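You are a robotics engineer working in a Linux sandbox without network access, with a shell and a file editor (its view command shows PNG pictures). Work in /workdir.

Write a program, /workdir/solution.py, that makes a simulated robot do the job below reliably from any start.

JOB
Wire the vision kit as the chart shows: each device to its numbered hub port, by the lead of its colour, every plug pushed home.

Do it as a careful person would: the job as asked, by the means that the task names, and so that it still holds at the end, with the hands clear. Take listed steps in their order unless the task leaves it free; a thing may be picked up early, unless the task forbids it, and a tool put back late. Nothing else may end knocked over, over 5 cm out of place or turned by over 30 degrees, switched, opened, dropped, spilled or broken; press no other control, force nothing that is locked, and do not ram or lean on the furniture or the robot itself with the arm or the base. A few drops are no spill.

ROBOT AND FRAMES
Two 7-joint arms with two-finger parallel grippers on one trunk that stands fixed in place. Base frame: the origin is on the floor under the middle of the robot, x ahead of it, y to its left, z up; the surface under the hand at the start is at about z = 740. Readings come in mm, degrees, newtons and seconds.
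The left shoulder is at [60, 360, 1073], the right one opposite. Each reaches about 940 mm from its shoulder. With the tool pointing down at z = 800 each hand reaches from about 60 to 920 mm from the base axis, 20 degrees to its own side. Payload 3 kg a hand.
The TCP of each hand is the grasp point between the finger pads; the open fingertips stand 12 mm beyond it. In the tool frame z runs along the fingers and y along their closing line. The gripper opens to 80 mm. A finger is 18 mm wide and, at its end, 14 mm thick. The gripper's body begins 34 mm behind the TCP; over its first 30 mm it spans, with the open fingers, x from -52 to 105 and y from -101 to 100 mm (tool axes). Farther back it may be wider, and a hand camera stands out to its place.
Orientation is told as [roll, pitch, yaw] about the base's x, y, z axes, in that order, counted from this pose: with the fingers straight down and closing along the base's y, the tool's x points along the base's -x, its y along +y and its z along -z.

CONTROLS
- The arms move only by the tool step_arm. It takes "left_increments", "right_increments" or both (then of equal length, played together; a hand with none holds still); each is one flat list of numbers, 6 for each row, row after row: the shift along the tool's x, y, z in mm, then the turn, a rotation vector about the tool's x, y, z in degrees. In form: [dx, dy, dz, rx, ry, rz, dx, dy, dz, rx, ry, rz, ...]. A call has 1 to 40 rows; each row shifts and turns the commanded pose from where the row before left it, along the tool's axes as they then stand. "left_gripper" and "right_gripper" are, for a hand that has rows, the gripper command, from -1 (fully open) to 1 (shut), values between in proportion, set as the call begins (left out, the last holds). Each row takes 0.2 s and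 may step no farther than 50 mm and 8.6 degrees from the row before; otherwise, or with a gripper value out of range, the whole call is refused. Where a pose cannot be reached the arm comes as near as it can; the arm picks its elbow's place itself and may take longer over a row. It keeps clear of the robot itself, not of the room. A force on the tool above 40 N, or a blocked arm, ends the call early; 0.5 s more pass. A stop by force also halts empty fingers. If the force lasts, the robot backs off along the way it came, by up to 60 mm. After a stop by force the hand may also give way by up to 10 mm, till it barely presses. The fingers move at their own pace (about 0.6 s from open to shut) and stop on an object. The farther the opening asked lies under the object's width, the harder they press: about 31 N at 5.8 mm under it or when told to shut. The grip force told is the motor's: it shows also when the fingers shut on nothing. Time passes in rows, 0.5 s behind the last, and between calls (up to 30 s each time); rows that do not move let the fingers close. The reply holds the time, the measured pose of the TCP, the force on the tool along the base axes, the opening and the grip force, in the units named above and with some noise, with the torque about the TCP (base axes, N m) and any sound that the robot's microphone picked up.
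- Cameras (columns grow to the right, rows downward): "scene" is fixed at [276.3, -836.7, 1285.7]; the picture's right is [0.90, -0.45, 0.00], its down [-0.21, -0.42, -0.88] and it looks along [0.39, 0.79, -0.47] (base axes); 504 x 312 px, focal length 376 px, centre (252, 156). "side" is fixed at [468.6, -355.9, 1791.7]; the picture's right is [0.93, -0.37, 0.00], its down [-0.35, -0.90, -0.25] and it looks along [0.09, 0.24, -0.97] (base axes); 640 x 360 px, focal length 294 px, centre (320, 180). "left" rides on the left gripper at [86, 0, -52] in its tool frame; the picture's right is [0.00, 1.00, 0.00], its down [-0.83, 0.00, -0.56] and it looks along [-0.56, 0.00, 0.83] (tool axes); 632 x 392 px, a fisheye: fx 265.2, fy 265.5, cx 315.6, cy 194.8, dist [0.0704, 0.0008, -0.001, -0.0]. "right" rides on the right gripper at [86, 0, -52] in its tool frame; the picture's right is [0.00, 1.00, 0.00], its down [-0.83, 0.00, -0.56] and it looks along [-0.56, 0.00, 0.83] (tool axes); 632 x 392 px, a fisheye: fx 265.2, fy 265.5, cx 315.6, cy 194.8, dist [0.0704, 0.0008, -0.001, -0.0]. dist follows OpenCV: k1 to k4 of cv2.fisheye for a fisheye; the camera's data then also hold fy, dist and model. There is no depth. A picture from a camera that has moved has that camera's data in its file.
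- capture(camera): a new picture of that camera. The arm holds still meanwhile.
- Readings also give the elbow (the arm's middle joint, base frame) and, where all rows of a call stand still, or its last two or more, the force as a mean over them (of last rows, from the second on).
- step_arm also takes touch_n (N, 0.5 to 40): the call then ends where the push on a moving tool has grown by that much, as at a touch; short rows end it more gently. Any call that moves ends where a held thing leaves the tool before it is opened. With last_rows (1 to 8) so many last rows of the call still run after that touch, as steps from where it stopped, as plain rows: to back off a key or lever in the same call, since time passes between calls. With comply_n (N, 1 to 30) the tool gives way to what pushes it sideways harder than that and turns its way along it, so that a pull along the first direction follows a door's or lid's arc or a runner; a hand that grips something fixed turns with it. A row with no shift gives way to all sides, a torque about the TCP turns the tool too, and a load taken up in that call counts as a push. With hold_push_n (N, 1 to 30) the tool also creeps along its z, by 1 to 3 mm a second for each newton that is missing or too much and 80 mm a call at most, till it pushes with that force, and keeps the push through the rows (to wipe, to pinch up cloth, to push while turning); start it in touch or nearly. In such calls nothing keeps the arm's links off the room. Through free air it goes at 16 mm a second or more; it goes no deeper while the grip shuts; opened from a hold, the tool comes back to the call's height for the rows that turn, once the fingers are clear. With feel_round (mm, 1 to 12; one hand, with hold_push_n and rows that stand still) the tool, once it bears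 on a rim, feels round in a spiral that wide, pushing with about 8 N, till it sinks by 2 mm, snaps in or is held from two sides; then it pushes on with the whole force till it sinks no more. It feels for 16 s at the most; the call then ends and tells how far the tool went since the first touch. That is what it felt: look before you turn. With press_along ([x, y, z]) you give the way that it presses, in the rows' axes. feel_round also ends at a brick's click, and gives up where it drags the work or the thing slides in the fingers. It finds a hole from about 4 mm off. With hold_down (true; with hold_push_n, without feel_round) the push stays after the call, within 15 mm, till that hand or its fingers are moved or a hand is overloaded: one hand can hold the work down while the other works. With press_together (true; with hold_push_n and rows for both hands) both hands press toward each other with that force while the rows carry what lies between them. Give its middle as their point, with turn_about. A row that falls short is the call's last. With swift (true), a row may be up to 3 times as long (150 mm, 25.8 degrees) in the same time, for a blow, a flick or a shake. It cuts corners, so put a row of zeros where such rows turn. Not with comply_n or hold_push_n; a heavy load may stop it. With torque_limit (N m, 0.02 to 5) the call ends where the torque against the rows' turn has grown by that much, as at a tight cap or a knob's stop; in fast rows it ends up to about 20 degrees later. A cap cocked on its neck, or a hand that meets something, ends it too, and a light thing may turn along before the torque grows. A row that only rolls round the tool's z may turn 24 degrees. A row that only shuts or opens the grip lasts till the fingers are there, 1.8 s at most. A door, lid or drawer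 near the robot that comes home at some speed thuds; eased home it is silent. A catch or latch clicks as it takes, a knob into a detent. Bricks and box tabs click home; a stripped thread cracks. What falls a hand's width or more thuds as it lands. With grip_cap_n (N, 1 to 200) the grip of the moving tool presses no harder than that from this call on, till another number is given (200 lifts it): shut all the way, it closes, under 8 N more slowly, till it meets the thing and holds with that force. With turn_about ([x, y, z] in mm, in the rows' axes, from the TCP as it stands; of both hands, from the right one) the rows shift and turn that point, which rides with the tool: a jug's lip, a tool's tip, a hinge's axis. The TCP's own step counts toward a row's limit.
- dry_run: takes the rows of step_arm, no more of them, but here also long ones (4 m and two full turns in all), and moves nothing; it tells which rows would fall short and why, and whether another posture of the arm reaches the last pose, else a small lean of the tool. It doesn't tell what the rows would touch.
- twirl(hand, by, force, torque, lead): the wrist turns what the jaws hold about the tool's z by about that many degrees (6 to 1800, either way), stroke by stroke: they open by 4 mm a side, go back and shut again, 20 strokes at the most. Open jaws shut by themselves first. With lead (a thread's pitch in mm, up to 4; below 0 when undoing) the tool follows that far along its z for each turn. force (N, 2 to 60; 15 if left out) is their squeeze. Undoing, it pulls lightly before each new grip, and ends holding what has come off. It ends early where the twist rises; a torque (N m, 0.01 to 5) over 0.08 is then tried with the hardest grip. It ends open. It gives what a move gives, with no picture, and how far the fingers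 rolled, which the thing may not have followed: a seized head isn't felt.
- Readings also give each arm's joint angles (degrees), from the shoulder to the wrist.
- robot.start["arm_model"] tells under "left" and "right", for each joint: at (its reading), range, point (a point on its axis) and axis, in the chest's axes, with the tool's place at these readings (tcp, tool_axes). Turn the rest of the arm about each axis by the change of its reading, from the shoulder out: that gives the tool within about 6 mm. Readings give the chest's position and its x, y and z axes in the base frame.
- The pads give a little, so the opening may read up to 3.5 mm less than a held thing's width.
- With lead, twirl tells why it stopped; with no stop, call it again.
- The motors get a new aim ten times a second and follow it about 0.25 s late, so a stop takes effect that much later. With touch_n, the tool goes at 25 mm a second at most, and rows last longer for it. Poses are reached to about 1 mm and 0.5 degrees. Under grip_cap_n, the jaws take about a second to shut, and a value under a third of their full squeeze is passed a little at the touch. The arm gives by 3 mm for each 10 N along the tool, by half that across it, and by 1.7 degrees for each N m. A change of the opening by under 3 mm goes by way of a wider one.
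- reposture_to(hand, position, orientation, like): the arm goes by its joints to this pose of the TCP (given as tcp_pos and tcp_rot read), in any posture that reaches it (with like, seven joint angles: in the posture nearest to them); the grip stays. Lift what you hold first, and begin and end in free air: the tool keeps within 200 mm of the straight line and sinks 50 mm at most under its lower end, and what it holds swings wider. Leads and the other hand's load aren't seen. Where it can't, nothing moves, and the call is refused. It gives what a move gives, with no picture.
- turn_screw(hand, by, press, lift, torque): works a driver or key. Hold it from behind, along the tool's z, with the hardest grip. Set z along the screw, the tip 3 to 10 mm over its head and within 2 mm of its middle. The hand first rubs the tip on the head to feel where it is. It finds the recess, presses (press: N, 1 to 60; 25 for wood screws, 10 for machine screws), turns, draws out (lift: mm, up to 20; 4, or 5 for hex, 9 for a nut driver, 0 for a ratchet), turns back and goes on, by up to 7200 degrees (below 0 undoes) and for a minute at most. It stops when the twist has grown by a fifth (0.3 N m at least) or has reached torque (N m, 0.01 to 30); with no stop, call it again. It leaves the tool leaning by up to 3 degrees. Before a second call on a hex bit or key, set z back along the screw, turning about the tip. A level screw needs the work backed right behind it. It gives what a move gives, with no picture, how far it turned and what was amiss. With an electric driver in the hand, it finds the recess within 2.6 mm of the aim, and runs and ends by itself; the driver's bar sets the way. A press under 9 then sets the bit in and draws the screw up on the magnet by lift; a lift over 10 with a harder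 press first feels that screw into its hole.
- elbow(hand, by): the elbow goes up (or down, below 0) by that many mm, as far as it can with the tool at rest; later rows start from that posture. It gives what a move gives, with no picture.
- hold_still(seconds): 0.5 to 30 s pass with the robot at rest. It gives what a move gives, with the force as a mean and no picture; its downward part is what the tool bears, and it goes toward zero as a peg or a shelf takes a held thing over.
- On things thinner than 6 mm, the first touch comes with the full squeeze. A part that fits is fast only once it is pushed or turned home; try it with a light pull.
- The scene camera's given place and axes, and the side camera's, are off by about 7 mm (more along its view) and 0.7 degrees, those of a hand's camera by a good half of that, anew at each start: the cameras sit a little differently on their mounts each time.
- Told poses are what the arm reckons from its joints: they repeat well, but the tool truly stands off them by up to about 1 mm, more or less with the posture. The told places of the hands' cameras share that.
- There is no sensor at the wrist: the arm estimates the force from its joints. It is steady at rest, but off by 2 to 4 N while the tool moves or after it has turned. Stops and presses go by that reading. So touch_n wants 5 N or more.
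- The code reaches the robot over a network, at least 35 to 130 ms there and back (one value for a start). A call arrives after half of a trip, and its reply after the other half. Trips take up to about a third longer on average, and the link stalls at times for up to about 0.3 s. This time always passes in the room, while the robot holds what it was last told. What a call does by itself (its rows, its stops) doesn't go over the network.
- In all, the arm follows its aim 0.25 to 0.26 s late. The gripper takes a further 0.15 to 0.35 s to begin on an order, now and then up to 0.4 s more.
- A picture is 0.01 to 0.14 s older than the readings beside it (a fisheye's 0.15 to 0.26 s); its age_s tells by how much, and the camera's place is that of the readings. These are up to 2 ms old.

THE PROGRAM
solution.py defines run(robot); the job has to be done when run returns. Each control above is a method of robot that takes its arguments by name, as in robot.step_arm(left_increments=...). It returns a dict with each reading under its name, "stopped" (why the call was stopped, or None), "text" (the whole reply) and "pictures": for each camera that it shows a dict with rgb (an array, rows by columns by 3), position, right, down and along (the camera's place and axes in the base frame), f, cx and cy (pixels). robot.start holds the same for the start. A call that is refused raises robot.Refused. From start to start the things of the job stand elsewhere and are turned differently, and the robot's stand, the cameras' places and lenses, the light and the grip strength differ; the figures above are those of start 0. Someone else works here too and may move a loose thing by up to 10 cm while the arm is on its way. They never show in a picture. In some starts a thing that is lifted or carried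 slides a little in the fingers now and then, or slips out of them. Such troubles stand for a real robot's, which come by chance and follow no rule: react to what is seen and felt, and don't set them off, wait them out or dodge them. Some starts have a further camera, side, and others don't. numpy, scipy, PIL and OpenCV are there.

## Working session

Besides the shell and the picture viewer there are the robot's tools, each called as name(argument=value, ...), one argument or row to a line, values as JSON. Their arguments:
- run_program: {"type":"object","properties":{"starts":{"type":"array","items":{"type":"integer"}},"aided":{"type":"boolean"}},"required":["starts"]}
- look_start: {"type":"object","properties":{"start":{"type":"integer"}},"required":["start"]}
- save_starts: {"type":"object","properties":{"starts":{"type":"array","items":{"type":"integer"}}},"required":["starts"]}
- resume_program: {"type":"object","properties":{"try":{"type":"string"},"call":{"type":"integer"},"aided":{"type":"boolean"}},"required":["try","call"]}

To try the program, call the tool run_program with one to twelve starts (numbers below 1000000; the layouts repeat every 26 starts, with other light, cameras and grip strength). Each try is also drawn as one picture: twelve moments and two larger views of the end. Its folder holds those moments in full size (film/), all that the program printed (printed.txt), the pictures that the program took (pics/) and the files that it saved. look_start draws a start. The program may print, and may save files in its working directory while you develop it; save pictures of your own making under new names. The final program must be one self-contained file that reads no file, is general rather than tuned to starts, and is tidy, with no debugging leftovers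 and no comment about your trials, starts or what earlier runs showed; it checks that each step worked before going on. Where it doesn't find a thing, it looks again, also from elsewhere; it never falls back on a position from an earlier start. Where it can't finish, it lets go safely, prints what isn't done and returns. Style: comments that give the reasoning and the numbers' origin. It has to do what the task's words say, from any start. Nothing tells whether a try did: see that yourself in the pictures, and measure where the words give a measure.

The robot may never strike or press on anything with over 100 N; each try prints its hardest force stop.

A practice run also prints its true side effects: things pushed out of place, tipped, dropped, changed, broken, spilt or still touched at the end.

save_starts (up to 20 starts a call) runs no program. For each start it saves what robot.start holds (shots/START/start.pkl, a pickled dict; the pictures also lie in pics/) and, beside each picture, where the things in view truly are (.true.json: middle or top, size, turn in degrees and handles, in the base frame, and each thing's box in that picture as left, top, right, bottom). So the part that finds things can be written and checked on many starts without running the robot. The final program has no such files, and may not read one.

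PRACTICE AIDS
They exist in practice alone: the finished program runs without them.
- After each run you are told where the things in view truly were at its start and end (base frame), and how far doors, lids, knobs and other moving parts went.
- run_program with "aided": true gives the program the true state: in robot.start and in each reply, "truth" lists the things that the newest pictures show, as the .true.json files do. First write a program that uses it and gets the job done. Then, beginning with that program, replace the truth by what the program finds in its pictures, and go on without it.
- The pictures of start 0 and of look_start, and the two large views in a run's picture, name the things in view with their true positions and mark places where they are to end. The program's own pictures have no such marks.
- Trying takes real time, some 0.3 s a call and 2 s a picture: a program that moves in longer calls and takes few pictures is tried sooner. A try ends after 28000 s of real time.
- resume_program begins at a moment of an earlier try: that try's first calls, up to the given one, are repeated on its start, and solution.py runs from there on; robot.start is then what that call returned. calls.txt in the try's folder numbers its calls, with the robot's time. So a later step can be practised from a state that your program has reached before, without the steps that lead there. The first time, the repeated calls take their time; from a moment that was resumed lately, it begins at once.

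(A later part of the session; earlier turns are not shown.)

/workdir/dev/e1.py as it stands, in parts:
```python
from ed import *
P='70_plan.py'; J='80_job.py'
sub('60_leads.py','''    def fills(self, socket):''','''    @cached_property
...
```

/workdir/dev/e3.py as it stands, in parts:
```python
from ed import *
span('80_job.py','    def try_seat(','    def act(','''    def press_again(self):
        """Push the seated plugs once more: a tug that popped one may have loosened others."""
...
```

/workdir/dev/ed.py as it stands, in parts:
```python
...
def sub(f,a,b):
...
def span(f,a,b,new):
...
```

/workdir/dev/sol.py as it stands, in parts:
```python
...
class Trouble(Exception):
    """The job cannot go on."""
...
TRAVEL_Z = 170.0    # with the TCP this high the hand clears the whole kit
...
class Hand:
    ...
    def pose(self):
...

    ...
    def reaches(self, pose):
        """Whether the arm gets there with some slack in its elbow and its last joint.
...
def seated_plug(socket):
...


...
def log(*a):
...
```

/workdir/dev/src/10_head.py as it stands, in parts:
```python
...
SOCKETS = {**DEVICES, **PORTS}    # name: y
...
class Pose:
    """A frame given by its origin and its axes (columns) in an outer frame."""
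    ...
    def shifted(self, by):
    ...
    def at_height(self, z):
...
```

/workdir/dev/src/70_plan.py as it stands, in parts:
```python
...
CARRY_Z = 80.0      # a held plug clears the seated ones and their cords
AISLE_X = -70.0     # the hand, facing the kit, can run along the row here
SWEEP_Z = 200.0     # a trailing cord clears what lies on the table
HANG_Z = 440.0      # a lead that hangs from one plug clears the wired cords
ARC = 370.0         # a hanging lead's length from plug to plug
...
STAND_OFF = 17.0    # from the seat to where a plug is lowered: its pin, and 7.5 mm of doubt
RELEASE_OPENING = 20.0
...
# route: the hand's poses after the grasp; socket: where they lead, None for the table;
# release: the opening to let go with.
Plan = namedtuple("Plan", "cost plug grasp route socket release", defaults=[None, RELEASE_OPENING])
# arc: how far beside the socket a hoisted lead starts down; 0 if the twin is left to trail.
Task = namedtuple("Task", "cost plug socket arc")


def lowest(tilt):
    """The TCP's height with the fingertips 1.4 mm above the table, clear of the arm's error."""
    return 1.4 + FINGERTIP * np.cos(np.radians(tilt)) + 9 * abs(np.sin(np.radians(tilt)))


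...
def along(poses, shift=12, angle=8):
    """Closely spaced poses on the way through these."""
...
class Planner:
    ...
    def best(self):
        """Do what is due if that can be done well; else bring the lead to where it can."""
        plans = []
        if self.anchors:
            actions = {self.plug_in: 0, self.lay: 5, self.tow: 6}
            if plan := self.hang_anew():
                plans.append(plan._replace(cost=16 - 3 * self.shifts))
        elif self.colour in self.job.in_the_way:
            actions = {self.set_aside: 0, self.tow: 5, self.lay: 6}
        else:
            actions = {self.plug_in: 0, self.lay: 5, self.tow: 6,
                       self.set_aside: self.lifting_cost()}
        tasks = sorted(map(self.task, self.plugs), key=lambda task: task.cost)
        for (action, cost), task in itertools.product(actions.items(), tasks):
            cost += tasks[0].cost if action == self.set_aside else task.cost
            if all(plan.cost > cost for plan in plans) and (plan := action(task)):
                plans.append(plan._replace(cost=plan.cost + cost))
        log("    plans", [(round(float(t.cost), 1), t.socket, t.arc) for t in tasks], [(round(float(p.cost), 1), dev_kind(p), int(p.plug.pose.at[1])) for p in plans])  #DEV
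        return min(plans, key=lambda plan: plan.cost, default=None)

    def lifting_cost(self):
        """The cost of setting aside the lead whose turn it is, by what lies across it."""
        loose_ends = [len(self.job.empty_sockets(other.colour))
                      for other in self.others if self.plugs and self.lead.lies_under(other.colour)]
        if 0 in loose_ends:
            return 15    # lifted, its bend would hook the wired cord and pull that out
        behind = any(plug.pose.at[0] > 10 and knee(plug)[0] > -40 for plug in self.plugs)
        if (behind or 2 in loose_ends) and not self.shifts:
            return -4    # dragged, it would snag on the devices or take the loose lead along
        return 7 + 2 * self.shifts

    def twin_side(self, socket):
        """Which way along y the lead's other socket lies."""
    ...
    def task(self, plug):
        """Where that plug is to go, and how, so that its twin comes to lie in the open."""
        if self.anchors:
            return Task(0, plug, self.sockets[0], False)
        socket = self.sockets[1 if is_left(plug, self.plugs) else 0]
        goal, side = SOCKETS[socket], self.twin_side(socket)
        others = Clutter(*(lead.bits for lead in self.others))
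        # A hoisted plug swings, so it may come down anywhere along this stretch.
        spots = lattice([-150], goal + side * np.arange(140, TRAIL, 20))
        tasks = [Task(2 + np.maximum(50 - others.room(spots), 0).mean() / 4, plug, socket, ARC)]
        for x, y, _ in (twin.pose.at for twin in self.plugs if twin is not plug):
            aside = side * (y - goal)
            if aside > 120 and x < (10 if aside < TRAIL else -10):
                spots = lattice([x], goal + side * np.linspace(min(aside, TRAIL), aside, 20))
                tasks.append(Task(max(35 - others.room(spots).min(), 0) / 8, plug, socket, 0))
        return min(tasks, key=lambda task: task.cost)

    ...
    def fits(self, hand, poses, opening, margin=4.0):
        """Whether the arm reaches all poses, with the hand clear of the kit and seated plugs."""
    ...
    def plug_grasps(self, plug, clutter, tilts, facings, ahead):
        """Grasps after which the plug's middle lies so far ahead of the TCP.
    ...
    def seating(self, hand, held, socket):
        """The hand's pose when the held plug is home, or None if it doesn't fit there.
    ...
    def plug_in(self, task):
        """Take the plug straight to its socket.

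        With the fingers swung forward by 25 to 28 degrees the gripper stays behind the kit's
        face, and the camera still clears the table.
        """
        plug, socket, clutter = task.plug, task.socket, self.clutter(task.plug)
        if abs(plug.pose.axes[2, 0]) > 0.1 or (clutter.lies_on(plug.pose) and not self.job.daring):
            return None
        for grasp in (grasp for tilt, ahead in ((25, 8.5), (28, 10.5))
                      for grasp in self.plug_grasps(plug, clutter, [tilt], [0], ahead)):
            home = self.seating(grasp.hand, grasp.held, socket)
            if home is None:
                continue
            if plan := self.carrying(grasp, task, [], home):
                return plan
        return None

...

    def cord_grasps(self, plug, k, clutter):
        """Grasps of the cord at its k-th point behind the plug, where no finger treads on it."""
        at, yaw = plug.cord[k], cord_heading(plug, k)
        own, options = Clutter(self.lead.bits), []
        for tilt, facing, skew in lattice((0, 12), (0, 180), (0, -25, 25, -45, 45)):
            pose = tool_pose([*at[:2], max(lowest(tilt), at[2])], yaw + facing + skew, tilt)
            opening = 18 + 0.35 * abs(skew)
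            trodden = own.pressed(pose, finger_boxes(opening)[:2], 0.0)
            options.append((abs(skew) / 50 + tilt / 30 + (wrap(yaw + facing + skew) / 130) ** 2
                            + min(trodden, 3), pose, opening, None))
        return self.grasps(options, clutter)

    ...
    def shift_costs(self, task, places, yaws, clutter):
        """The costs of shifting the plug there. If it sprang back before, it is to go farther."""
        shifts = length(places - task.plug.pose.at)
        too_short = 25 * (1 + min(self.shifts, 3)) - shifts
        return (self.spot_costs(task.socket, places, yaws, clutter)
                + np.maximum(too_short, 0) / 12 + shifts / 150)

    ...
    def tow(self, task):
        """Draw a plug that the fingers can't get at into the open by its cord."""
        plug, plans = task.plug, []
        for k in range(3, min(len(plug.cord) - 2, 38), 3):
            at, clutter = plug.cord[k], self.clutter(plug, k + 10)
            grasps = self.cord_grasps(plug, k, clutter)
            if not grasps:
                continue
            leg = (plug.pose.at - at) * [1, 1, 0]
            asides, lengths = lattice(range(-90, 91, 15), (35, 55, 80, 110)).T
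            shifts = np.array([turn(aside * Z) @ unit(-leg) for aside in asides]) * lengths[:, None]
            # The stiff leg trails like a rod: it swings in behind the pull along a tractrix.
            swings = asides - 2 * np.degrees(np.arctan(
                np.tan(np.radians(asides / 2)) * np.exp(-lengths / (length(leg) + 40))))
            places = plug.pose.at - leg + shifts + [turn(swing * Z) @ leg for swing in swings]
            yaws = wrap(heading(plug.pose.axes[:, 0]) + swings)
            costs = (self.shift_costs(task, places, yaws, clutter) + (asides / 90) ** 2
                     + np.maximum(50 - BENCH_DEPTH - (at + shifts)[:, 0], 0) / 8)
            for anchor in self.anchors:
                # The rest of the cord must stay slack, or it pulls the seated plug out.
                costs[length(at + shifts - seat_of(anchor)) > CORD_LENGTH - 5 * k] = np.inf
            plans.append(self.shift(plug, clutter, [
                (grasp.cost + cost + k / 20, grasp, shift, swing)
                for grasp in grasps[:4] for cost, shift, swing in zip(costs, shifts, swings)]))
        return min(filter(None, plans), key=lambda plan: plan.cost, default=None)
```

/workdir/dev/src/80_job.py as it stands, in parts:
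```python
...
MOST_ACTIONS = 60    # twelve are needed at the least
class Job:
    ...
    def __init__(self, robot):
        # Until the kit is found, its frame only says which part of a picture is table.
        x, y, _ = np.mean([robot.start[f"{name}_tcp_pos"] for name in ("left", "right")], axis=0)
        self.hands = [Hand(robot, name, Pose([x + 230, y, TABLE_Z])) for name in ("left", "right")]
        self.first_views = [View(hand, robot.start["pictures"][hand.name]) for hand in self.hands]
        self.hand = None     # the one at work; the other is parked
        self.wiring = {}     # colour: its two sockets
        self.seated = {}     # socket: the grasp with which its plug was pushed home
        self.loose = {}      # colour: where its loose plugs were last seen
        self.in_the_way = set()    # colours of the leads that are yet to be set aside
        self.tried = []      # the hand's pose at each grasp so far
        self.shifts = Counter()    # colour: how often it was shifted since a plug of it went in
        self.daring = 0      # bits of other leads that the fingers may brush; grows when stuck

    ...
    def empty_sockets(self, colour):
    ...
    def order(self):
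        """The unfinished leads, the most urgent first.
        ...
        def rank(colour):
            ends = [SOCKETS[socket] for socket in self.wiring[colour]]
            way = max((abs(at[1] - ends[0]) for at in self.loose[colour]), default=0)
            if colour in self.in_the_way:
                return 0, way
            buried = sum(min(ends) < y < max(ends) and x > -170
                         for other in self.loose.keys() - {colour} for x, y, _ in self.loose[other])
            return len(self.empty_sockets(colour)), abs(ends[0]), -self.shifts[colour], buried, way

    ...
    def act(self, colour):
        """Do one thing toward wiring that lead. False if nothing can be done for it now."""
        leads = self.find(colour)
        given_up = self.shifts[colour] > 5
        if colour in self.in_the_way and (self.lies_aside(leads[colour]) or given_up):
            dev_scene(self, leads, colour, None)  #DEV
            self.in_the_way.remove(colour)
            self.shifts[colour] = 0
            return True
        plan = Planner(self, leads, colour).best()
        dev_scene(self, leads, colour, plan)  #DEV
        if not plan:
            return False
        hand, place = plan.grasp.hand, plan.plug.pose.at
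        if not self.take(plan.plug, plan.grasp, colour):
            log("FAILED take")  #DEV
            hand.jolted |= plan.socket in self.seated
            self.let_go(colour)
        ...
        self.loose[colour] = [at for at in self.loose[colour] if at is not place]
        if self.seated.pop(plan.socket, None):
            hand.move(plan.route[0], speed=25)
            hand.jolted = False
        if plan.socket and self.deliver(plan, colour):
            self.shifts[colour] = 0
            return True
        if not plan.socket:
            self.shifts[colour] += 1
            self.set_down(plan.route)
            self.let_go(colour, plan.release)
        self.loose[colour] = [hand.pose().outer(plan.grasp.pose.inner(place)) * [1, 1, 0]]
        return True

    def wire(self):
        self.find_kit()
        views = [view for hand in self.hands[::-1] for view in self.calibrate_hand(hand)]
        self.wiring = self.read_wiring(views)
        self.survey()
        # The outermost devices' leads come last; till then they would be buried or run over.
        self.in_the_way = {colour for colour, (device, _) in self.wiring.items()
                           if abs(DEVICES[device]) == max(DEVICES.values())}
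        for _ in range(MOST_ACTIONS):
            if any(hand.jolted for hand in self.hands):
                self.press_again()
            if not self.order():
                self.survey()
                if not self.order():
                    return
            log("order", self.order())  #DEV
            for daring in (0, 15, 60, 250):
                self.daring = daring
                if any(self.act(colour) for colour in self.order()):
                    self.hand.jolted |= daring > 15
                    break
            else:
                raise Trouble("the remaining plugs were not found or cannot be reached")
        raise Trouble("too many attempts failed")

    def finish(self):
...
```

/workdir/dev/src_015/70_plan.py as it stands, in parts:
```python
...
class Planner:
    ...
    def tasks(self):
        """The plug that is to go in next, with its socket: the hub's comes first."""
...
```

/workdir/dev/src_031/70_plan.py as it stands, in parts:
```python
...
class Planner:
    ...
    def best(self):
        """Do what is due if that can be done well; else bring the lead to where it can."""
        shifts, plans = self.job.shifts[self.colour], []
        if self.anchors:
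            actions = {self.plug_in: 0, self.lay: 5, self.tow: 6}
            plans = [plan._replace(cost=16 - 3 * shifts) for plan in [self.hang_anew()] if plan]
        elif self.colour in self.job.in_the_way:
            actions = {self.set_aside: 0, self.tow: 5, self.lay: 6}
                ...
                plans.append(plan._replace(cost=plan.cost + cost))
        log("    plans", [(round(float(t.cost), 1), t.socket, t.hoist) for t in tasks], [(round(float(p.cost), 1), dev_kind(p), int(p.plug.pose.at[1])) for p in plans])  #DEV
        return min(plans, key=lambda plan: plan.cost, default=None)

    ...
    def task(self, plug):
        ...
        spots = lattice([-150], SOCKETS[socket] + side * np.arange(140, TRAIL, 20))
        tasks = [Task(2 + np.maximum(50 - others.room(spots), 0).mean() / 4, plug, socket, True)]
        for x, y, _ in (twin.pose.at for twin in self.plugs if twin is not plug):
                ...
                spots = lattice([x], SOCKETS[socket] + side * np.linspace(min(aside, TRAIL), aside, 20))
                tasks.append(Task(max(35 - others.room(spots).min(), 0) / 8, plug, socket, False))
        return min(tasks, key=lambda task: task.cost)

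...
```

```bash
cd /workdir/dev && cat src/10_head.py src/30_hand.py
```

```text
"""Wire the vision kit as its chart shows.

The program finds the row of devices, calibrates both hand cameras, and reads the chart against
the devices' name plates. Then it repeats: look at a lead, choose one action (plug in, lay a
plug down elsewhere, or tow the lead by its cord), do it, and check it. At the end it looks at
all twelve sockets again.

Lengths are in mm, angles in degrees. All planning is in the kit's frame: the origin lies on the
table under the middle of the hub's face, x points into the sockets, y to the left and z up.
Sizes of the kit and the leads were measured in calibrated pictures; those of the hand come from
the robot's description and from pictures of one hand taken by the other.
"""
import itertools
from collections import Counter, namedtuple
from functools import cached_property

import cv2
import numpy as np
from scipy import ndimage
from scipy.optimize import least_squares, linear_sum_assignment
from scipy.spatial import cKDTree
from scipy.spatial.transform import Rotation

# --------------------------------------------------------------------------------------------
# The things
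# --------------------------------------------------------------------------------------------

TABLE_Z = 740.0        # as the task tells it; refined from the sockets' height
BENCH_DEPTH = 285.0    # table top in front of the kit
SOCKET_Z = 45.0
DEVICES = {"LIGHT A": 340.0, "CAMERA": 255.0, "INFEED": 170.0,
           "OUTFEED": -170.0, "ENCODER": -255.0, "LIGHT B": -340.0}
PORTS = {f"HUB {n}": 34.0 * (3.5 - n) for n in range(1, 7)}
SOCKETS = {**DEVICES, **PORTS}    # name: y

# A plug's own frame sits in the middle of its square body, with x toward the pin.
PLUG_HALF = np.array([13.0, 6.5, 6.5])
PIN_LENGTH = 9.5
BOOT_END = -24.0
CORD_RADIUS = 2.2
CORD_LENGTH = 360.0

# Hue and saturation once a picture is balanced so that the table is grey.
TINTS = {"red": (4, 0.75), "yellow": (47, 0.79), "green": (136, 0.60), "blue": (218, 0.75),
         "purple": (275, 0.51), "orange": (23, 0.80), "teal": (180, 0.58)}
COLOURS = ("red", "yellow", "green", "blue", "purple", "white")


def box(x, y, z):
    """An axis-parallel box as its low and high corner, from three ranges."""
    return np.sort(np.array([x, y, z], float), axis=1).T


def kit_parts():
    """The fixed kit as (box, colours of lead that cannot be told from that part)."""
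    light = [((-1, 24), 15, (28, 123), {"white"})]
    bodies = {
        "LIGHT A": light,
        "LIGHT B": light,
        "CAMERA": [((0, 42), 21, (28, 77), set()), ((6, 38), 8, (77, 123), set()),
                   ((9, 35), 16, (77, 123), set())],
        "INFEED": [((0, 34), 12, (28, 82), {"blue", "red", "purple"})],
        "OUTFEED": [((0, 34), 12, (28, 82), {"red", "yellow"})],
        "ENCODER": [((0, 45), 15, (28, 58), {"white"}), ((2, 56), 27, (58, 88), set()),
                    ((25, 33), 4, (88, 108), {"white"})]}
    stand = [((-1, 61), 37, (0, 4), {"white"}), ((43, 55), 34, (4, 8), {"white"}),
             ((0, 4), 33, (0, 28), {"white"}), ((4, 26), 13, (0, 28), {"white"})]
    parts = [(box((0, 88), (-109, 109), (0, 16)), set()),
             (box((0, 88), (-109, 109), (16, 79)), {"white"}),
             (box((6, 88), (-132, 132), (0, 8)), {"white"})]
    for name, y in DEVICES.items():
        parts += [(box(x, (y - half, y + half), z), alike)
                  for x, half, z, alike in stand + bodies[name]]
    return parts


PLUG_BOX = box((BOOT_END, PLUG_HALF[0] + PIN_LENGTH), (-7, 7), (-7, 7))
KIT_PARTS = kit_parts()
KIT_BOXES = np.array([part for part, _ in KIT_PARTS])

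# The hand, in tool axes. First the outline that the camera sees of a shut finger's rubber pad.
PAD_EDGES = np.array([[(8.8, 2.5, 9.5), (8.8, 9.5, 9.5)], [(8.8, 9.7, 9.5), (8.8, 9.8, -5.8)],
                      [(8.8, 8.8, -5.8), (-8.8, 8.8, -5.8)], [(-8.8, 8.5, -5.8), (-8.8, 2, -5.8)]])
PAD_BACK, FINGERTIP = -5.8, 12.0
HAND_BOXES = np.array([
    box((-20, 20), (-102, 102), (-110, -34)),     # gripper body
    box((-52, -20), (-18, 18), (-78, -41)),       # block opposite the camera
    box((-46, 46), (-60, 60), (-190, -95)),       # flange
    box((20, 80), (-6, 6), (-92, -64)),           # camera bracket
    box((73, 107), (-13, 13), (-76, -55)),        # camera, a cube standing on its edge
    box((84, 96), (-13, 13), (-55, -45))])
FULL_OPENING = 80.0


def finger_boxes(opening):
    """Both fingers at this opening: the 14 mm tip, then the shank, which widens to 26 mm."""
    half = opening / 2
    steps = [(9, 0, 14.5, (PAD_BACK, FINGERTIP)), (9.5, 7, 20, (-13, PAD_BACK)),
             (11, 10, 26, (-36, -13))]
    return np.array([box((-x, x), (side * (half + inner), side * (half + outer)), z)
                     for x, inner, outer, z in steps for side in (-1, 1)])


class Trouble(Exception):
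    """The job cannot go on."""


# --------------------------------------------------------------------------------------------
# Geometry
# --------------------------------------------------------------------------------------------

X, Y, Z = np.eye(3)


def turn(vector):
    """Rotation matrix of a rotation vector."""
    return cv2.Rodrigues(np.radians(np.asarray(vector, float)))[0]


def wrap(angle):
    return (angle + 180.0) % 360.0 - 180.0


def heading(vector):
    return np.degrees(np.arctan2(vector[..., 1], vector[..., 0]))


def length(vector):
    return np.linalg.norm(vector, axis=-1)


def unit(vector):
    return vector / (length(vector)[..., None] + 1e-9)


def lattice(*ranges):
    """All combinations of the ranges' values, one in each row."""
    return np.stack(np.meshgrid(*ranges, indexing="ij"), -1).reshape(-1, len(ranges)).astype(float)


class Pose:
    """A frame given by its origin and its axes (columns) in an outer frame."""

    def __init__(self, at=(0, 0, 0), axes=np.eye(3)):
        self.at = np.array(at, float)
        self.axes = np.array(axes, float)

    def __matmul__(self, inner):
        return Pose(self.outer(inner.at), self.axes @ inner.axes)

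    def outer(self, points):
        return np.asarray(points) @ self.axes.T + self.at

    def inner(self, points):
        return (np.asarray(points) - self.at) @ self.axes

    def inverse(self):
        return Pose(self.inner(np.zeros(3)), self.axes.T)

    def shifted(self, by):
        return Pose(self.at + by, self.axes)

    def at_height(self, z):
        return self.shifted((z - self.at[2]) * Z)

    def turn_to(self, other):
        return Rotation.from_matrix(self.axes.T @ other.axes).as_rotvec(degrees=True)

    def steps_to(self, other, shift, angle):
        """Poses on the straight way to the other one, at most so many mm and degrees apart."""
        way, spin = other.at - self.at, self.turn_to(other)
        count = max(1, int(np.ceil(max(length(way) / shift, length(spin) / angle))))
        return [Pose(self.at + way * k / count, self.axes @ turn(spin * k / count))
                for k in range(1, count + 1)]


def tool_pose(at, yaw=0.0, tilt=0.0):
    """The tool with its camera behind it, facing `yaw`, its fingers swung forward by `tilt`."""
    return Pose(at, turn(yaw * Z) @ turn(-tilt * Y) @ np.diag([-1.0, 1.0, -1.0]))


def seat_of(socket):
    """The middle of a plug that is pushed home."""
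    return np.array([-PLUG_HALF[0], SOCKETS[socket], SOCKET_Z])


def ray_span(origin, rays, bounds):
    """Where rays enter and leave boxes; a ray misses if it would leave before it enters."""
    rays = np.where(np.abs(rays) < 1e-6, 1e-6, rays)
    low, high = (bounds[..., 0, :] - origin) / rays, (bounds[..., 1, :] - origin) / rays
    return np.minimum(low, high).max(-1), np.maximum(low, high).min(-1)


def grown(boxes, margin):
    return boxes + np.array([[-margin], [margin]])


def gap(pose, boxes, fixed):
    """The least gap between boxes that ride with the pose and fixed ones (separating axes)."""
    own = pose.axes.T
    axes = np.concatenate([np.eye(3), own, unit(np.cross(np.eye(3)[:, None], own)).reshape(9, 3)])
    apart = np.abs((pose.outer(boxes.mean(1)) @ axes.T)[:, None] - fixed.mean(1) @ axes.T)
    own_sizes = np.ptp(boxes, axis=1) @ np.abs(own @ axes.T)
    fixed_sizes = np.ptp(fixed, axis=1) @ np.abs(axes.T)
    return (apart - (own_sizes[:, None] + fixed_sizes) / 2).max(-1).min()


# --------------------------------------------------------------------------------------------
# Moving a hand
# --------------------------------------------------------------------------------------------

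ROW_TIME = 0.2
STILL_ROW = [0.0] * 6
TRAVEL_Z = 170.0    # with the TCP this high the hand clears the whole kit
PUSH_N = 20.0       # ample for a plug, and half of what stops the arm


class Hand:
    """One arm with its gripper and camera. Its methods take and give poses in the kit's frame."""

    def __init__(self, robot, name, kit):
        self.robot, self.name = robot, name
        self.side = 1 if name == "left" else -1
        self.reply = robot.start
        self.lens = Lens(robot.start["pictures"][name])
        self.shoulder = np.add(robot.start["chest position"],
                               robot.start["arm_model"][name]["point"][0])
        self.kit = kit        # as this arm reckons it, which takes up the arm's own error
        self.mount = Pose()   # the true camera in the frame of the told one
        self.grey = np.full(3, 90.0)
        self.jolted = False   # whether this hand may have loosened a seated plug

    def reading(self, key):
        return np.array(self.reply[f"{self.name}_{key}"], float)

    def told_pose(self):
        spin = Rotation.from_euler("xyz", self.reading("tcp_rot"), degrees=True).as_matrix()
        return Pose(self.reading("tcp_pos"), spin @ tool_pose(np.zeros(3)).axes)

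    def pose(self):
        return self.kit.inverse() @ self.told_pose()

    def opening(self):
        return float(self.reading("gripper_width"))

    def holds(self, plug):
        """Whether the shut fingers stand as wide as a plug, or else a cord; the pads give 1 mm."""
        return 10.5 < self.opening() < 14.5 if plug else 1.5 < self.opening() < 6.5

    def heard(self, sound):
        return sound in str(self.reply.get("heard", ""))

    def reaches(self, pose):
        """Whether the arm gets there with some slack in its elbow and its last joint.

        By the arm's model the wrist lies 207 mm behind the TCP and 88 mm to the side, at most
        719 mm from the shoulder, and the last joint turns 119 degrees outward, 209 inward.
        """
        x, y, z = (self.kit @ pose).inner(self.shoulder) + 207 * Z
        outward = self.side * np.degrees(np.arctan2(y, x))
        return np.hypot(np.hypot(x, y) - 88, z) < 708 and -150 < outward < 108

    def play(self, rows, opening=None, **options):
        """Send rows, 40 at a time. True if they all ran."""
        if opening is not None:
            options[f"{self.name}_gripper"] = float(1 - 2 * opening / FULL_OPENING)
        for first in range(0, len(rows), 40):
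            options[f"{self.name}_increments"] = np.ravel(rows[first:first + 40]).tolist()
            self.reply = self.robot.step_arm(**options)
            self.jolted |= self.heard("pop")
            if self.reply["stopped"]:
                return False
        return True

    def move(self, *poses, speed=200.0, rest=0, **options):
        """Go through the poses on straight lines, then stand for `rest` rows. True if there.

        The rows count from the measured pose, so a short last move takes out the arm's offset.
        """
        rows, last = [], self.pose()
        for pose in poses:
            for step in last.steps_to(pose, speed * ROW_TIME, 8.0):
                rows.append([*last.inner(step.at), *last.turn_to(step)])
                last = step
        ran = self.play(rows + [STILL_ROW] * rest, **options)
        reached = self.pose()
        return ran and length(reached.at - last.at) < 6 and length(reached.turn_to(last)) < 3

    def grip(self, opening):
        """Set the fingers. They may take 0.75 s to begin, so wait till they stand."""
        self.play([STILL_ROW] * 3, opening)
        if abs(self.opening() - opening) > 2 and self.reading("finger_force") < 10:
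            self.play([STILL_ROW] * 3, opening)

    def push(self, rows, **options):
        """Press toward the sockets for so many rows."""
        self.play([STILL_ROW] * rows, hold_push_n=PUSH_N,
                  press_along=self.pose().axes[0].tolist(), **options)

    def unwind(self):
        """Bring the elbow back up and the wrist back behind the hand; they drift with use."""
        joints = self.reading("joint angles")
        if abs(joints[2]) < 30 and abs(joints[4]) < 30:
            return
        bearing = -self.side * heading(self.told_pose().at - self.shoulder)
        like = [bearing, 30, 0, 100, 0, 50, bearing + self.side * self.reading("tcp_rot")[2]]
        try:
            self.reply = self.robot.reposture_to(
                hand=self.name, position=self.reading("tcp_pos").tolist(),
                orientation=self.reading("tcp_rot").tolist(), like=[float(a) for a in like])
        except self.robot.Refused:
            pass    # nothing moved; it is tried again after the next scan

    def look(self):
        return View(self, self.robot.capture(camera=self.name)["pictures"][self.name])

    def look_from(self, *poses, **options):
        # Two still rows, because the picture is up to 0.26 s older than the pose told with it.
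        self.move(*poses, rest=2, **options)
        return self.look()

    def rise(self):
        if self.pose().at[2] < TRAVEL_Z - 5:
            self.move(self.pose().at_height(TRAVEL_Z))

    def park(self):
        """Rise, and stand before the own shoulder, out of the other arm's way."""
        spot = self.kit.inverse() @ tool_pose(self.shoulder + [380, self.side * 50, -10])
        if length(self.pose().at - spot.at) > 10:
            self.rise()
            self.move(spot, speed=240)
```

```bash
cd /workdir/dev && cat t_at.py ed.py brief.py build.sh devtail.py; cat nums.py
```

```text
import sys,pickle,numpy as np,sol as S,re
from calib import *
from pic import pics
S._OUT='/tmp/'
def state(run,call):
    r,job=job_of(run); st,rec=pickle.load(open(f'/workdir/runs/{run}/rec.pkl','rb'))
    job.wiring={'yellow':('LIGHT A','HUB 1'),'red':('CAMERA','HUB 3'),'white':('INFEED','HUB 4'),'green':('OUTFEED','HUB 2'),'purple':('ENCODER','HUB 5'),'blue':('LIGHT B','HUB 6')}
    job.loose={c:[] for c in job.wiring}; job.seated={}
    lost={int(m[1]):m[2] for m in re.finditer(r'\[(\d+) \S+ LOST (.*)',open(f'/workdir/runs/{run}/log.txt').read())}
    for i,(n,kw,q) in enumerate(rec[:call]):
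        if n=='step_arm': job.hand=job.hands['right_increments' in kw]
        if i in lost: job.seated.pop(lost[i],None)
        if isinstance(q,dict) and 'snap' in str(q.get('heard')):
            h=job.hand; h.reply=rec[i+1][2]; pose=h.pose()
            s=min(S.SOCKETS,key=lambda s:abs(S.SOCKETS[s]-pose.at[1])); roll=-32*np.sign(S.SOCKETS[s])*s.startswith('LIGHT')
            job.seated[s]=S.Grasp(0,h,pose,20,pose.inverse()@S.Pose(S.seat_of(s),S.turn(roll*S.X)))
    views=[view_of(r,job,i) for i in [i for i in pics(run) if i<=call][-3:]]
    return job,{c:S.Lead(views,c) for c in job.wiring}
if __name__=='__main__':
    for a in sys.argv[1:]:
        run,call,c,*d=a.split(':'); job,leads=state(run,int(call)); print(a)
        for job.daring in map(int,d or [0]): S.dev_scene(job,leads,c,S.Planner(job,leads,c).best())
D='/workdir/dev/src/'
def sub(f,a,b):
    t=open(D+f).read(); assert t.count(a)==1,(f,a,t.count(a)); open(D+f,'w').write(t.replace(a,b))
def span(f,a,b,new):
    t=open(D+f).read(); i=t.index(a); j=t.index(b,i+1) if b else len(t); open(D+f,'w').write(t[:i]+new+t[j:])
import sys,re,os
for run in sys.argv[1:]:
    f=f'/workdir/runs/{run}/log.txt'
    if not os.path.exists(f): f=f.replace('log.','printed.')
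    out=[]
    for l in open(f):
        m=re.search(r'ACT (\d+) (\w)\w+ (.*?) (left|right) c(\S+)',l)
        if m: out.append((f'{m[1]}:' if not out or len(out)%4==0 else '')+f"{m[2]}{ {'tow':'~','lay':'_','sort':'^'}.get(m[3]) or m[3][-1 if ' ' in m[3] else 0]}"+('x' if float(m[5])>5 and m[3].isupper() else ''))
        elif (m:=re.search(r'NOPLAN (\w)',l)): out.append(m[1]+'?')
        elif (m:=re.search(r'(FAILED \w+|LOST .*|pop|thud|left the tool|passed its limit)',l)): out.append('['+m[1]+']')
    print(run,' '.join(out))
#!/bin/bash
# usage: build.sh [final | extra.py]
cd /workdir
if [ "$1" = final ]; then cat dev/src/*.py | grep -v '#DEV$' > solution.py
else cat dev/src/*.py $1 dev/devtail.py > solution.py; cat dev/src/*.py $1 dev/devtail.py > dev/sol.py; fi
python3 -m py_compile solution.py


# ---- development harness (not part of the final program) ----
import pickle as _pk, time as _tm
np.set_printoptions(precision=1, suppress=True, linewidth=200)
_REC = []; _LOG = None
def log(*a):
    t = next((r[2]['time_s'] for r in _REC[::-1] if isinstance(r[2], dict) and 'time_s' in r[2]), 0)
    print(f'[{len(_REC)} {t:.0f}s]', *[round(float(x), 2) if isinstance(x, (float, np.floating)) else x for x in a], flush=True, file=_LOG)
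class _Recorder:
    def __init__(s, robot): s.r = robot; s.start = robot.start; s.Refused = robot.Refused
    def __getattr__(s, n):
        def f(**kw):
            try: r = getattr(s.r, n)(**kw)
            except s.Refused as e:
                _REC.append((n, kw, str(e))); log('REFUSED', n, e); raise
            q = {k: v for k, v in r.items() if k not in ('pictures', 'text')}
            q['pictures'] = {c: {k: v for k, v in p.items() if k != 'rgb'} for c, p in r.get('pictures', {}).items()}
            _REC.append((n, dict(kw), q))
            if (r.get('heard') or r.get('stopped')) and not (r.get('heard') == 'snap' and 'it sank' in (r.get('stopped') or '')): log('   !', n, r.get('heard'), (r.get('stopped') or '')[:130])
            return r
        return f
_C={'red':(255,0,0),'yellow':(255,255,0),'green':(0,255,0),'blue':(0,140,255),'purple':(255,0,255),'white':(255,255,255)}
def dev_scene(job, leads, colour, plan, k=1.2):
    views = leads[colour].views; y0 = views[1].camera.at[1]
    W, H = int(520*k), int(400*k)
    P = lambda p: np.int32(np.stack([(y0+260-p[...,1])*k, (100-p[...,0])*k], -1).round())
    px = np.float32(views[1].project(lattice(100-np.arange(H)/k, y0+260-np.arange(W)/k, [2]))).reshape(H, W, 2)
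    im = (cv2.remap(views[1].rgb, px, None, 1)*.7).astype(np.uint8)
    for b in [*KIT_BOXES, *(PLUG_BOX+seat_of(s) for s in job.seated)]: cv2.rectangle(im, *map(tuple, P(b).tolist()), (0,110,110))
    for c, l in leads.items():
        for p, q in zip(l.points, P(l.points).tolist()): cv2.circle(im, tuple(q), 0 if p[2] < 14 else 1, _C[c])
    for pl in leads[colour].plugs:
        cv2.polylines(im, [P(pl.pose.outer([[-13,6.5,0],[13,6.5,0],[22,0,0],[13,-6.5,0],[-13,-6.5,0]]))], True, (0,255,255))
        for p in pl.cord[::3]: cv2.circle(im, tuple(P(p).tolist()), 3, (0,0,0))
    text = f'{len(_REC)} {colour} none'
    if plan:
        g = plan.grasp; kind = dev_kind(plan)
        yaw = lambda p: round(float(wrap(heading(p.axes[:, 1])-90)))
        text = f'{len(_REC)} {colour} {kind} {g.hand.name} c{plan.cost:.1f}'
        log('ACT', text, g.pose.at, 'yaw', yaw(g.pose), 'tilt', round(float(np.degrees(np.arccos(-g.pose.axes[2,2])))), 'open', g.opening, '->', plan.route[-1].at, yaw(plan.route[-1]), 'z', plan.route[1].at[2])
        for pose, col in ((g.pose, (255,150,0)), (plan.route[-1], (150,150,255))):
            for lo, hi in [*finger_boxes(g.opening)[:2], *HAND_BOXES[[0,4]]][:4 if pose is g.pose else 2]:
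                cv2.polylines(im, [cv2.convexHull(P(pose.outer(lattice(*zip(lo, hi)))))], True, col)
    else: log('NOPLAN', colour)
    cv2.putText(im, text, (4, H-8), 0, .6, (255,255,255), 1)
    cv2.imwrite(f'{_OUT}act_{len(_REC):04d}.jpg', im[..., ::-1], [1, 92])
def dev_kind(p):
    return p.socket and p.socket + '!' * (p.plug.cord is None) or ('sort' if len(p.route) == 7 else ('tow', 'lay')[p.grasp.held is not None])
_OUT = ''
_run = globals().get('run')
def run(robot):
    global _LOG
    t = _tm.time()
    if getattr(robot, 'replay', False) is not True: _LOG = open('log.txt', 'w')
    try: _run(_Recorder(robot))
    finally:
        log('real', _tm.time() - t, 'cpu', _tm.process_time())
        if getattr(robot, 'replay', False) is not True:
            _pk.dump((robot.start, _REC), open('rec.pkl', 'wb'))

import sys,random,glob,re
used={int(re.search(r'start(\d+)',f)[1]) for f in glob.glob('/workdir/runs/*_start*')}
out=[]
for l in sys.argv[1:]:
    while (n:=26*random.randrange(2,38000)+int(l)) in used: pass
    out.append(n)
print(out)
```

```bash
cd /workdir/dev && cp -r src src_033 && cat > e34.py <<'EOF'
from ed import *
f='70_plan.py'
sub(f,'''# release: the opening to let go with.
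Plan = namedtuple("Plan", "cost plug grasp route socket release", defaults=[None, RELEASE_OPENING])
''','''# release: the opening to let go with; action: the name of the method that made the plan.
Plan = namedtuple("Plan", "cost plug grasp route socket release action",
                  defaults=[None, RELEASE_OPENING, None])
''')
sub(f,'''def lowest(tilt):''','''def cheapest(choices):
    return min(filter(None, choices), key=lambda choice: choice.cost, default=None)


def lowest(tilt):''')
sub(f,"cost=16 - 3 * self.shifts","cost=16 - 2 * len(self.shifts)")
sub(f,'''            cost += tasks[0].cost if action == self.set_aside else task.cost
''','''            cost += tasks[0].cost if action == self.set_aside else task.cost
            cost += 2 * self.shifts.count(action.__name__)    # what didn't help is not repeated
''')
sub(f,"plans.append(plan._replace(cost=plan.cost + cost))","plans.append(plan._replace(cost=plan.cost + cost, action=action.__name__))")
sub(f,"        return min(plans, key=lambda plan: plan.cost, default=None)\n","        return cheapest(plans)\n")
sub(f,"return 7 + 2 * self.shifts","return 7")
sub(f,"return min(tasks, key=lambda task: task.cost)","return cheapest(tasks)")
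span(f,"        for grasp in (grasp for tilt, ahead in","    def cord_grasps(",'''        for tilt, ahead in ((25, 8.5), (28, 10.5)):
            best = None
            for grasp in self.plug_grasps(plug, clutter, [tilt], [0], ahead):
                if best and best.cost <= grasp.cost:
                    break
                if home := self.seating(grasp.hand, grasp.held, socket):
                    best = cheapest([best, self.carrying(grasp, task, [], home)])
            if best:
                return best
        return None

    def hang_anew(self):
        """Pull the seated plug out and hoist the lead; that draws its twin out of any corner."""
        socket, grasp = self.anchors[0], self.job.seated[self.anchors[0]]
        task, out = Task(0, seated_plug(socket), socket, True), grasp.pose.shifted(-30 * X)
        return cheapest(self.carrying(grasp._replace(hand=hand), task, [out], grasp.pose)
                        for hand in (grasp.hand, *self.job.hands) if hand.reaches(grasp.pose))

    def paths(self, task, x, y):
        """Ways from above that place toward the task's socket, each with its cost.

        A hoisted lead is brought down in an arc, so that its other plug trails on a taut cord.
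        A narrower arc is for an arm that can't reach so far aside.
        """
        goal, angles = SOCKETS[task.socket], np.radians([0, 22, 45, 67])
        if task.hoist:
            for width in (1.0, 0.85, 0.7, 0.55, 0.4):
                aside = self.twin_side(task.socket) * width * ARC * (1 - np.sin(angles))
                arc = zip(AISLE_X - 30 * np.cos(angles), goal + aside,
                          CARRY_Z + (HANG_Z - CARRY_Z) * np.cos(angles))
                yield 4 * (1 - width), [(-120, y, HANG_Z), *arc]
        elif self.anchors:
            yield 0, [(min(x, AISLE_X), y, CARRY_Z)]
        else:
            yield 0, [(-110, y, SWEEP_Z), (-110, goal, SWEEP_Z)]

    def carrying(self, grasp, task, first, home):
        """The plan to carry the plug from the grasp, by the first poses, to before its socket."""
        start, ready = [grasp.pose, *first][-1], home.shifted(-STAND_OFF * X)
        for cost, places in self.paths(task, *start.at[:2]):
            places.append((AISLE_X, SOCKETS[task.socket], CARRY_Z))
            way = [start.at_height(min(places[0][2], TRAVEL_Z)),
                   *(Pose(at, grasp.held.axes.T) for at in places)]
            if self.fits(grasp.hand, along(way, 25), RELEASE_OPENING):
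                log("      carry", task.socket, task.hoist, cost, grasp.hand.name)  #DEV
                route = [*first, *way, ready.at_height(CARRY_Z), ready]
                return Plan(grasp.cost + cost, task.plug, grasp, route, task.socket)
        return None

''')
sub(f,'''# arc: how far beside the socket a hoisted lead starts down; 0 if the twin is left to trail.
Task = namedtuple("Task", "cost plug socket arc")''','''# hoist: whether the whole lead is lifted by the plug, rather than its twin left to trail.
Task = namedtuple("Task", "cost plug socket hoist")''')
sub(f,"plug, socket, ARC)]","plug, socket, True)]")
sub(f,"/ 8, plug, socket, 0))","/ 8, plug, socket, False))")
sub(f,"t.socket, t.arc)","t.socket, t.hoist)")
sub(f,"min(self.shifts, 3)","min(len(self.shifts), 3)")
sub(f,"        return min(filter(None, plans), key=lambda plan: plan.cost, default=None)","        return cheapest(plans)")
f='80_job.py'
sub(f,"self.shifts = Counter()    # colour: how often it was shifted since a plug of it went in","self.shifts = defaultdict(list)    # colour: how it was shifted since a plug of it went in")
sub(f,"            return len(self.empty_sockets(colour)), abs(ends[0]), -self.shifts[colour], buried, way","""            begun = len(self.shifts[colour])
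            return len(self.empty_sockets(colour)), abs(ends[0]), -begun, buried, way""")
sub(f,"given_up = self.shifts[colour] > 5","given_up = len(self.shifts[colour]) > 5")
sub(f,'''            self.shifts[colour] = 0
            return True
        plan =''','''            self.shifts[colour].clear()
            return True
        plan =''')
sub(f,"            self.shifts[colour] = 0\n","            self.shifts[colour].clear()\n")
sub(f,"self.shifts[colour] += 1","self.shifts[colour].append(plan.action)")
sub('10_head.py',"from collections import Counter, namedtuple","from collections import defaultdict, namedtuple")
EOF
python3 e34.py; grep -n "Counter" src/*.py; ./build.sh dev/x1.py; python3 t_at.py 033_start565659:152:green 033_start702077:157:green 033_start14270:153:green 033_start207738:197:green; python3 brief.py $(cd ../runs; ls -d 033_*)
```

```text
033_start565659:152:green
[0 0s]     green [(1.0, -27, 194, 7, 14, 0), (1.0, -39, 240, 7, 15, 1)] [210, 180]
[0 0s]       carry HUB 2 True 1.8 left
[0 0s]       carry HUB 2 True 1.8 left
[0 0s]       carry HUB 2 True 1.8 left
[0 0s]       carry HUB 2 True 1.8 left
[0 0s]     plans [(2.0, 'HUB 2', True), (4.2, 'OUTFEED', False)] [(4.5, 'HUB 2', 240)]
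[0 0s] ACT 0 green HUB 2 left c4.5 [-47.3 238.2  16.1] yaw 3 tilt 25 open 31.04 -> [-38.5  51.   54.6] 0 z 440.0
033_start702077:157:green
[0 0s]     green [(1.0, -122, 182, 7, 64, 1), (1.0, -177, 208, 7, 67, 1)] [215, 190]
[0 0s]       carry HUB 2 True 1.8 left
[0 0s]       carry HUB 2 True 1.8 left
[0 0s]       carry HUB 2 True 1.8 left
[0 0s]       carry HUB 2 True 1.8 left
[0 0s]       carry HUB 2 True 1.8 left
[0 0s]       carry HUB 2 True 1.8 left
[0 0s]       carry HUB 2 True 1.8 left
[0 0s]       carry HUB 2 True 1.8 left
[0 0s]       carry HUB 2 True 1.8 left
[0 0s]       carry HUB 2 True 1.8 left
[0 0s]     plans [(2.0, 'HUB 2', True), (3.8, 'OUTFEED', False)] [(4.1, 'HUB 2', 207)]
[0 0s] ACT 0 green HUB 2 left c4.1 [-180.8  199.9   16.1] yaw 55 tilt 25 open 31.04 -> [-38.5  51.   54.6] 0 z 440.0
033_start14270:153:green
[0 0s]     green [(0.86, -97, 208, 6, 72, 1), (0.95, -51, 192, 7, 71, 0)] [185, 185]
[0 0s]     plans [(2.0, 'HUB 2', True), (4.3, 'OUTFEED', False)] [(11.7, 'tow', 207), (31.9, 'tow', 192)]
[0 0s] ACT 0 green tow left c11.7 [-108.9  170.6   13.4] yaw -64 tilt 0 open 33.75 -> [-207.2  121.2   13.4] -97 z 25.0
033_start207738:197:green
[0 0s]     green [(1.0, -31, 218, 7, 45, 1), (1.0, -67, 249, 6, 50, 0)] [175, 180]
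[0 0s]       carry HUB 2 True 1.8 left
[0 0s]       carry HUB 2 True 1.8 left
[0 0s]       carry HUB 2 True 1.8 left
[0 0s]       carry HUB 2 True 1.8 left
[0 0s]     plans [(2.0, 'HUB 2', True), (4.1, 'OUTFEED', False)] [(6.5, 'HUB 2', 249)]
[0 0s] ACT 0 green HUB 2 left c6.5 [-70.4 245.5  16.1] yaw 14 tilt 25 open 35.12 -> [-38.5  51.   54.6] 0 z 440.0
033_start14270 55:b^ b? y^ y? 119:wI w4 g~ g_ 189:g_ g_ gO g_ 286:g2 p5 p~ pE 358:r^ rCx r3 b6 448:bB y1 yA
033_start207738 55:b^ b? y^ y? 119:w^ w4 w~ wI 197:g~ g_ g_ g_ 275:g~ g_ g_ gO 359:g~ g2 r? p5 429:pE r~ r^ r3 513:r~ r~ r!x [pop] 576:rC b6 bB y1 661:yA
033_start377774 55:b^ b? y^ y? 119:wI w4 g~ g2 215:gO p5 pE r^ 289:r3 [FAILED push] rC r~ 358:r3 b6 bB y1 435:yA
033_start421960 55:b^ b? y^ y? 120:w4 wI g~ g~ 200:g2 gO p~ p5 279:pE r3 rC b6 365:bB y1 yA
033_start424369 55:b^ b? y^ y? 119:wI w4 g2 gO 211:p5 pE r3 rC 295:y1 yA b6 bB
033_start525783 55:b^ b? y^ y? 120:wI w4 g2 gO 198:p5 pE r3 r_ 275:rC y1 yA b6 356:bB
033_start544830 55:b^ b? y^ y? 120:wI w4 g2x gO p? r3 rC p^ 285:p5 pE y1 yA 370:b6 bB
033_start565659 55:b^ b? y^ y? 118:wI w4 g_ g_ 196:g_ g~ g_ g_ 286:g_ g_ g_ g_ 370:g~ g_ g_ g_ 451:g_ g_ g_ g_ 537:g~ g_ g_ g_ 616:g_ g_ g~ gO
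033_start66201 55:b^ b? y^ y? 120:wI w4 g~ g2 204:gO p5 pE r3 280:rC b6 bB y1 363:yA
033_start689160 55:b^ b? y^ y? 120:wI w4 g^ g_ 201:g2 gO p5 p!x [pop] pE r^ r3 349:r_ rC b6 bB 428:y1 yA
033_start702077 55:b^ y^ y? b? 122:wI w4 g_ g_ 194:g_ g_ g_ g_ 291:g_ g_ g_ g_ 389:g_ g_ g_ g~ 481:g_ gOx g~ g2 560:p5 pE r3 rC 644:y1x yA b6 bB
033_start860378 55:b^ b? y^ y? 119:wI w4 g^ g2 197:gO p5 pE r_ 282:r3 rC b6 bB 368:y1 yA
```

```bash
cd /workdir/dev && cat > e34b.py <<'EOF'
from ed import *
f='80_job.py'
sub(f,"        for _ in range(MOST_ACTIONS):\n","        for count in itertools.count():\n")
sub(f,'''            log("order", self.order())  #DEV
''','''            if count == MOST_ACTIONS:
                raise Trouble("too many attempts failed")
            log("order", self.order())  #DEV
''')
sub(f,'''reached")
        raise Trouble("too many attempts failed")
''','''reached")
''')
sub('70_plan.py','''                log("      carry", task.socket, task.hoist, cost, grasp.hand.name)  #DEV
''','')
EOF
python3 e34b.py; ./build.sh dev/x1.py; python3 nums.py 1 2 3 9 16 18 19 22 24 25 3 25
```

```text
[146719, 955762, 745215, 138095, 821044, 762052, 306897, 450914, 611050, 241383, 899343, 705275]
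```

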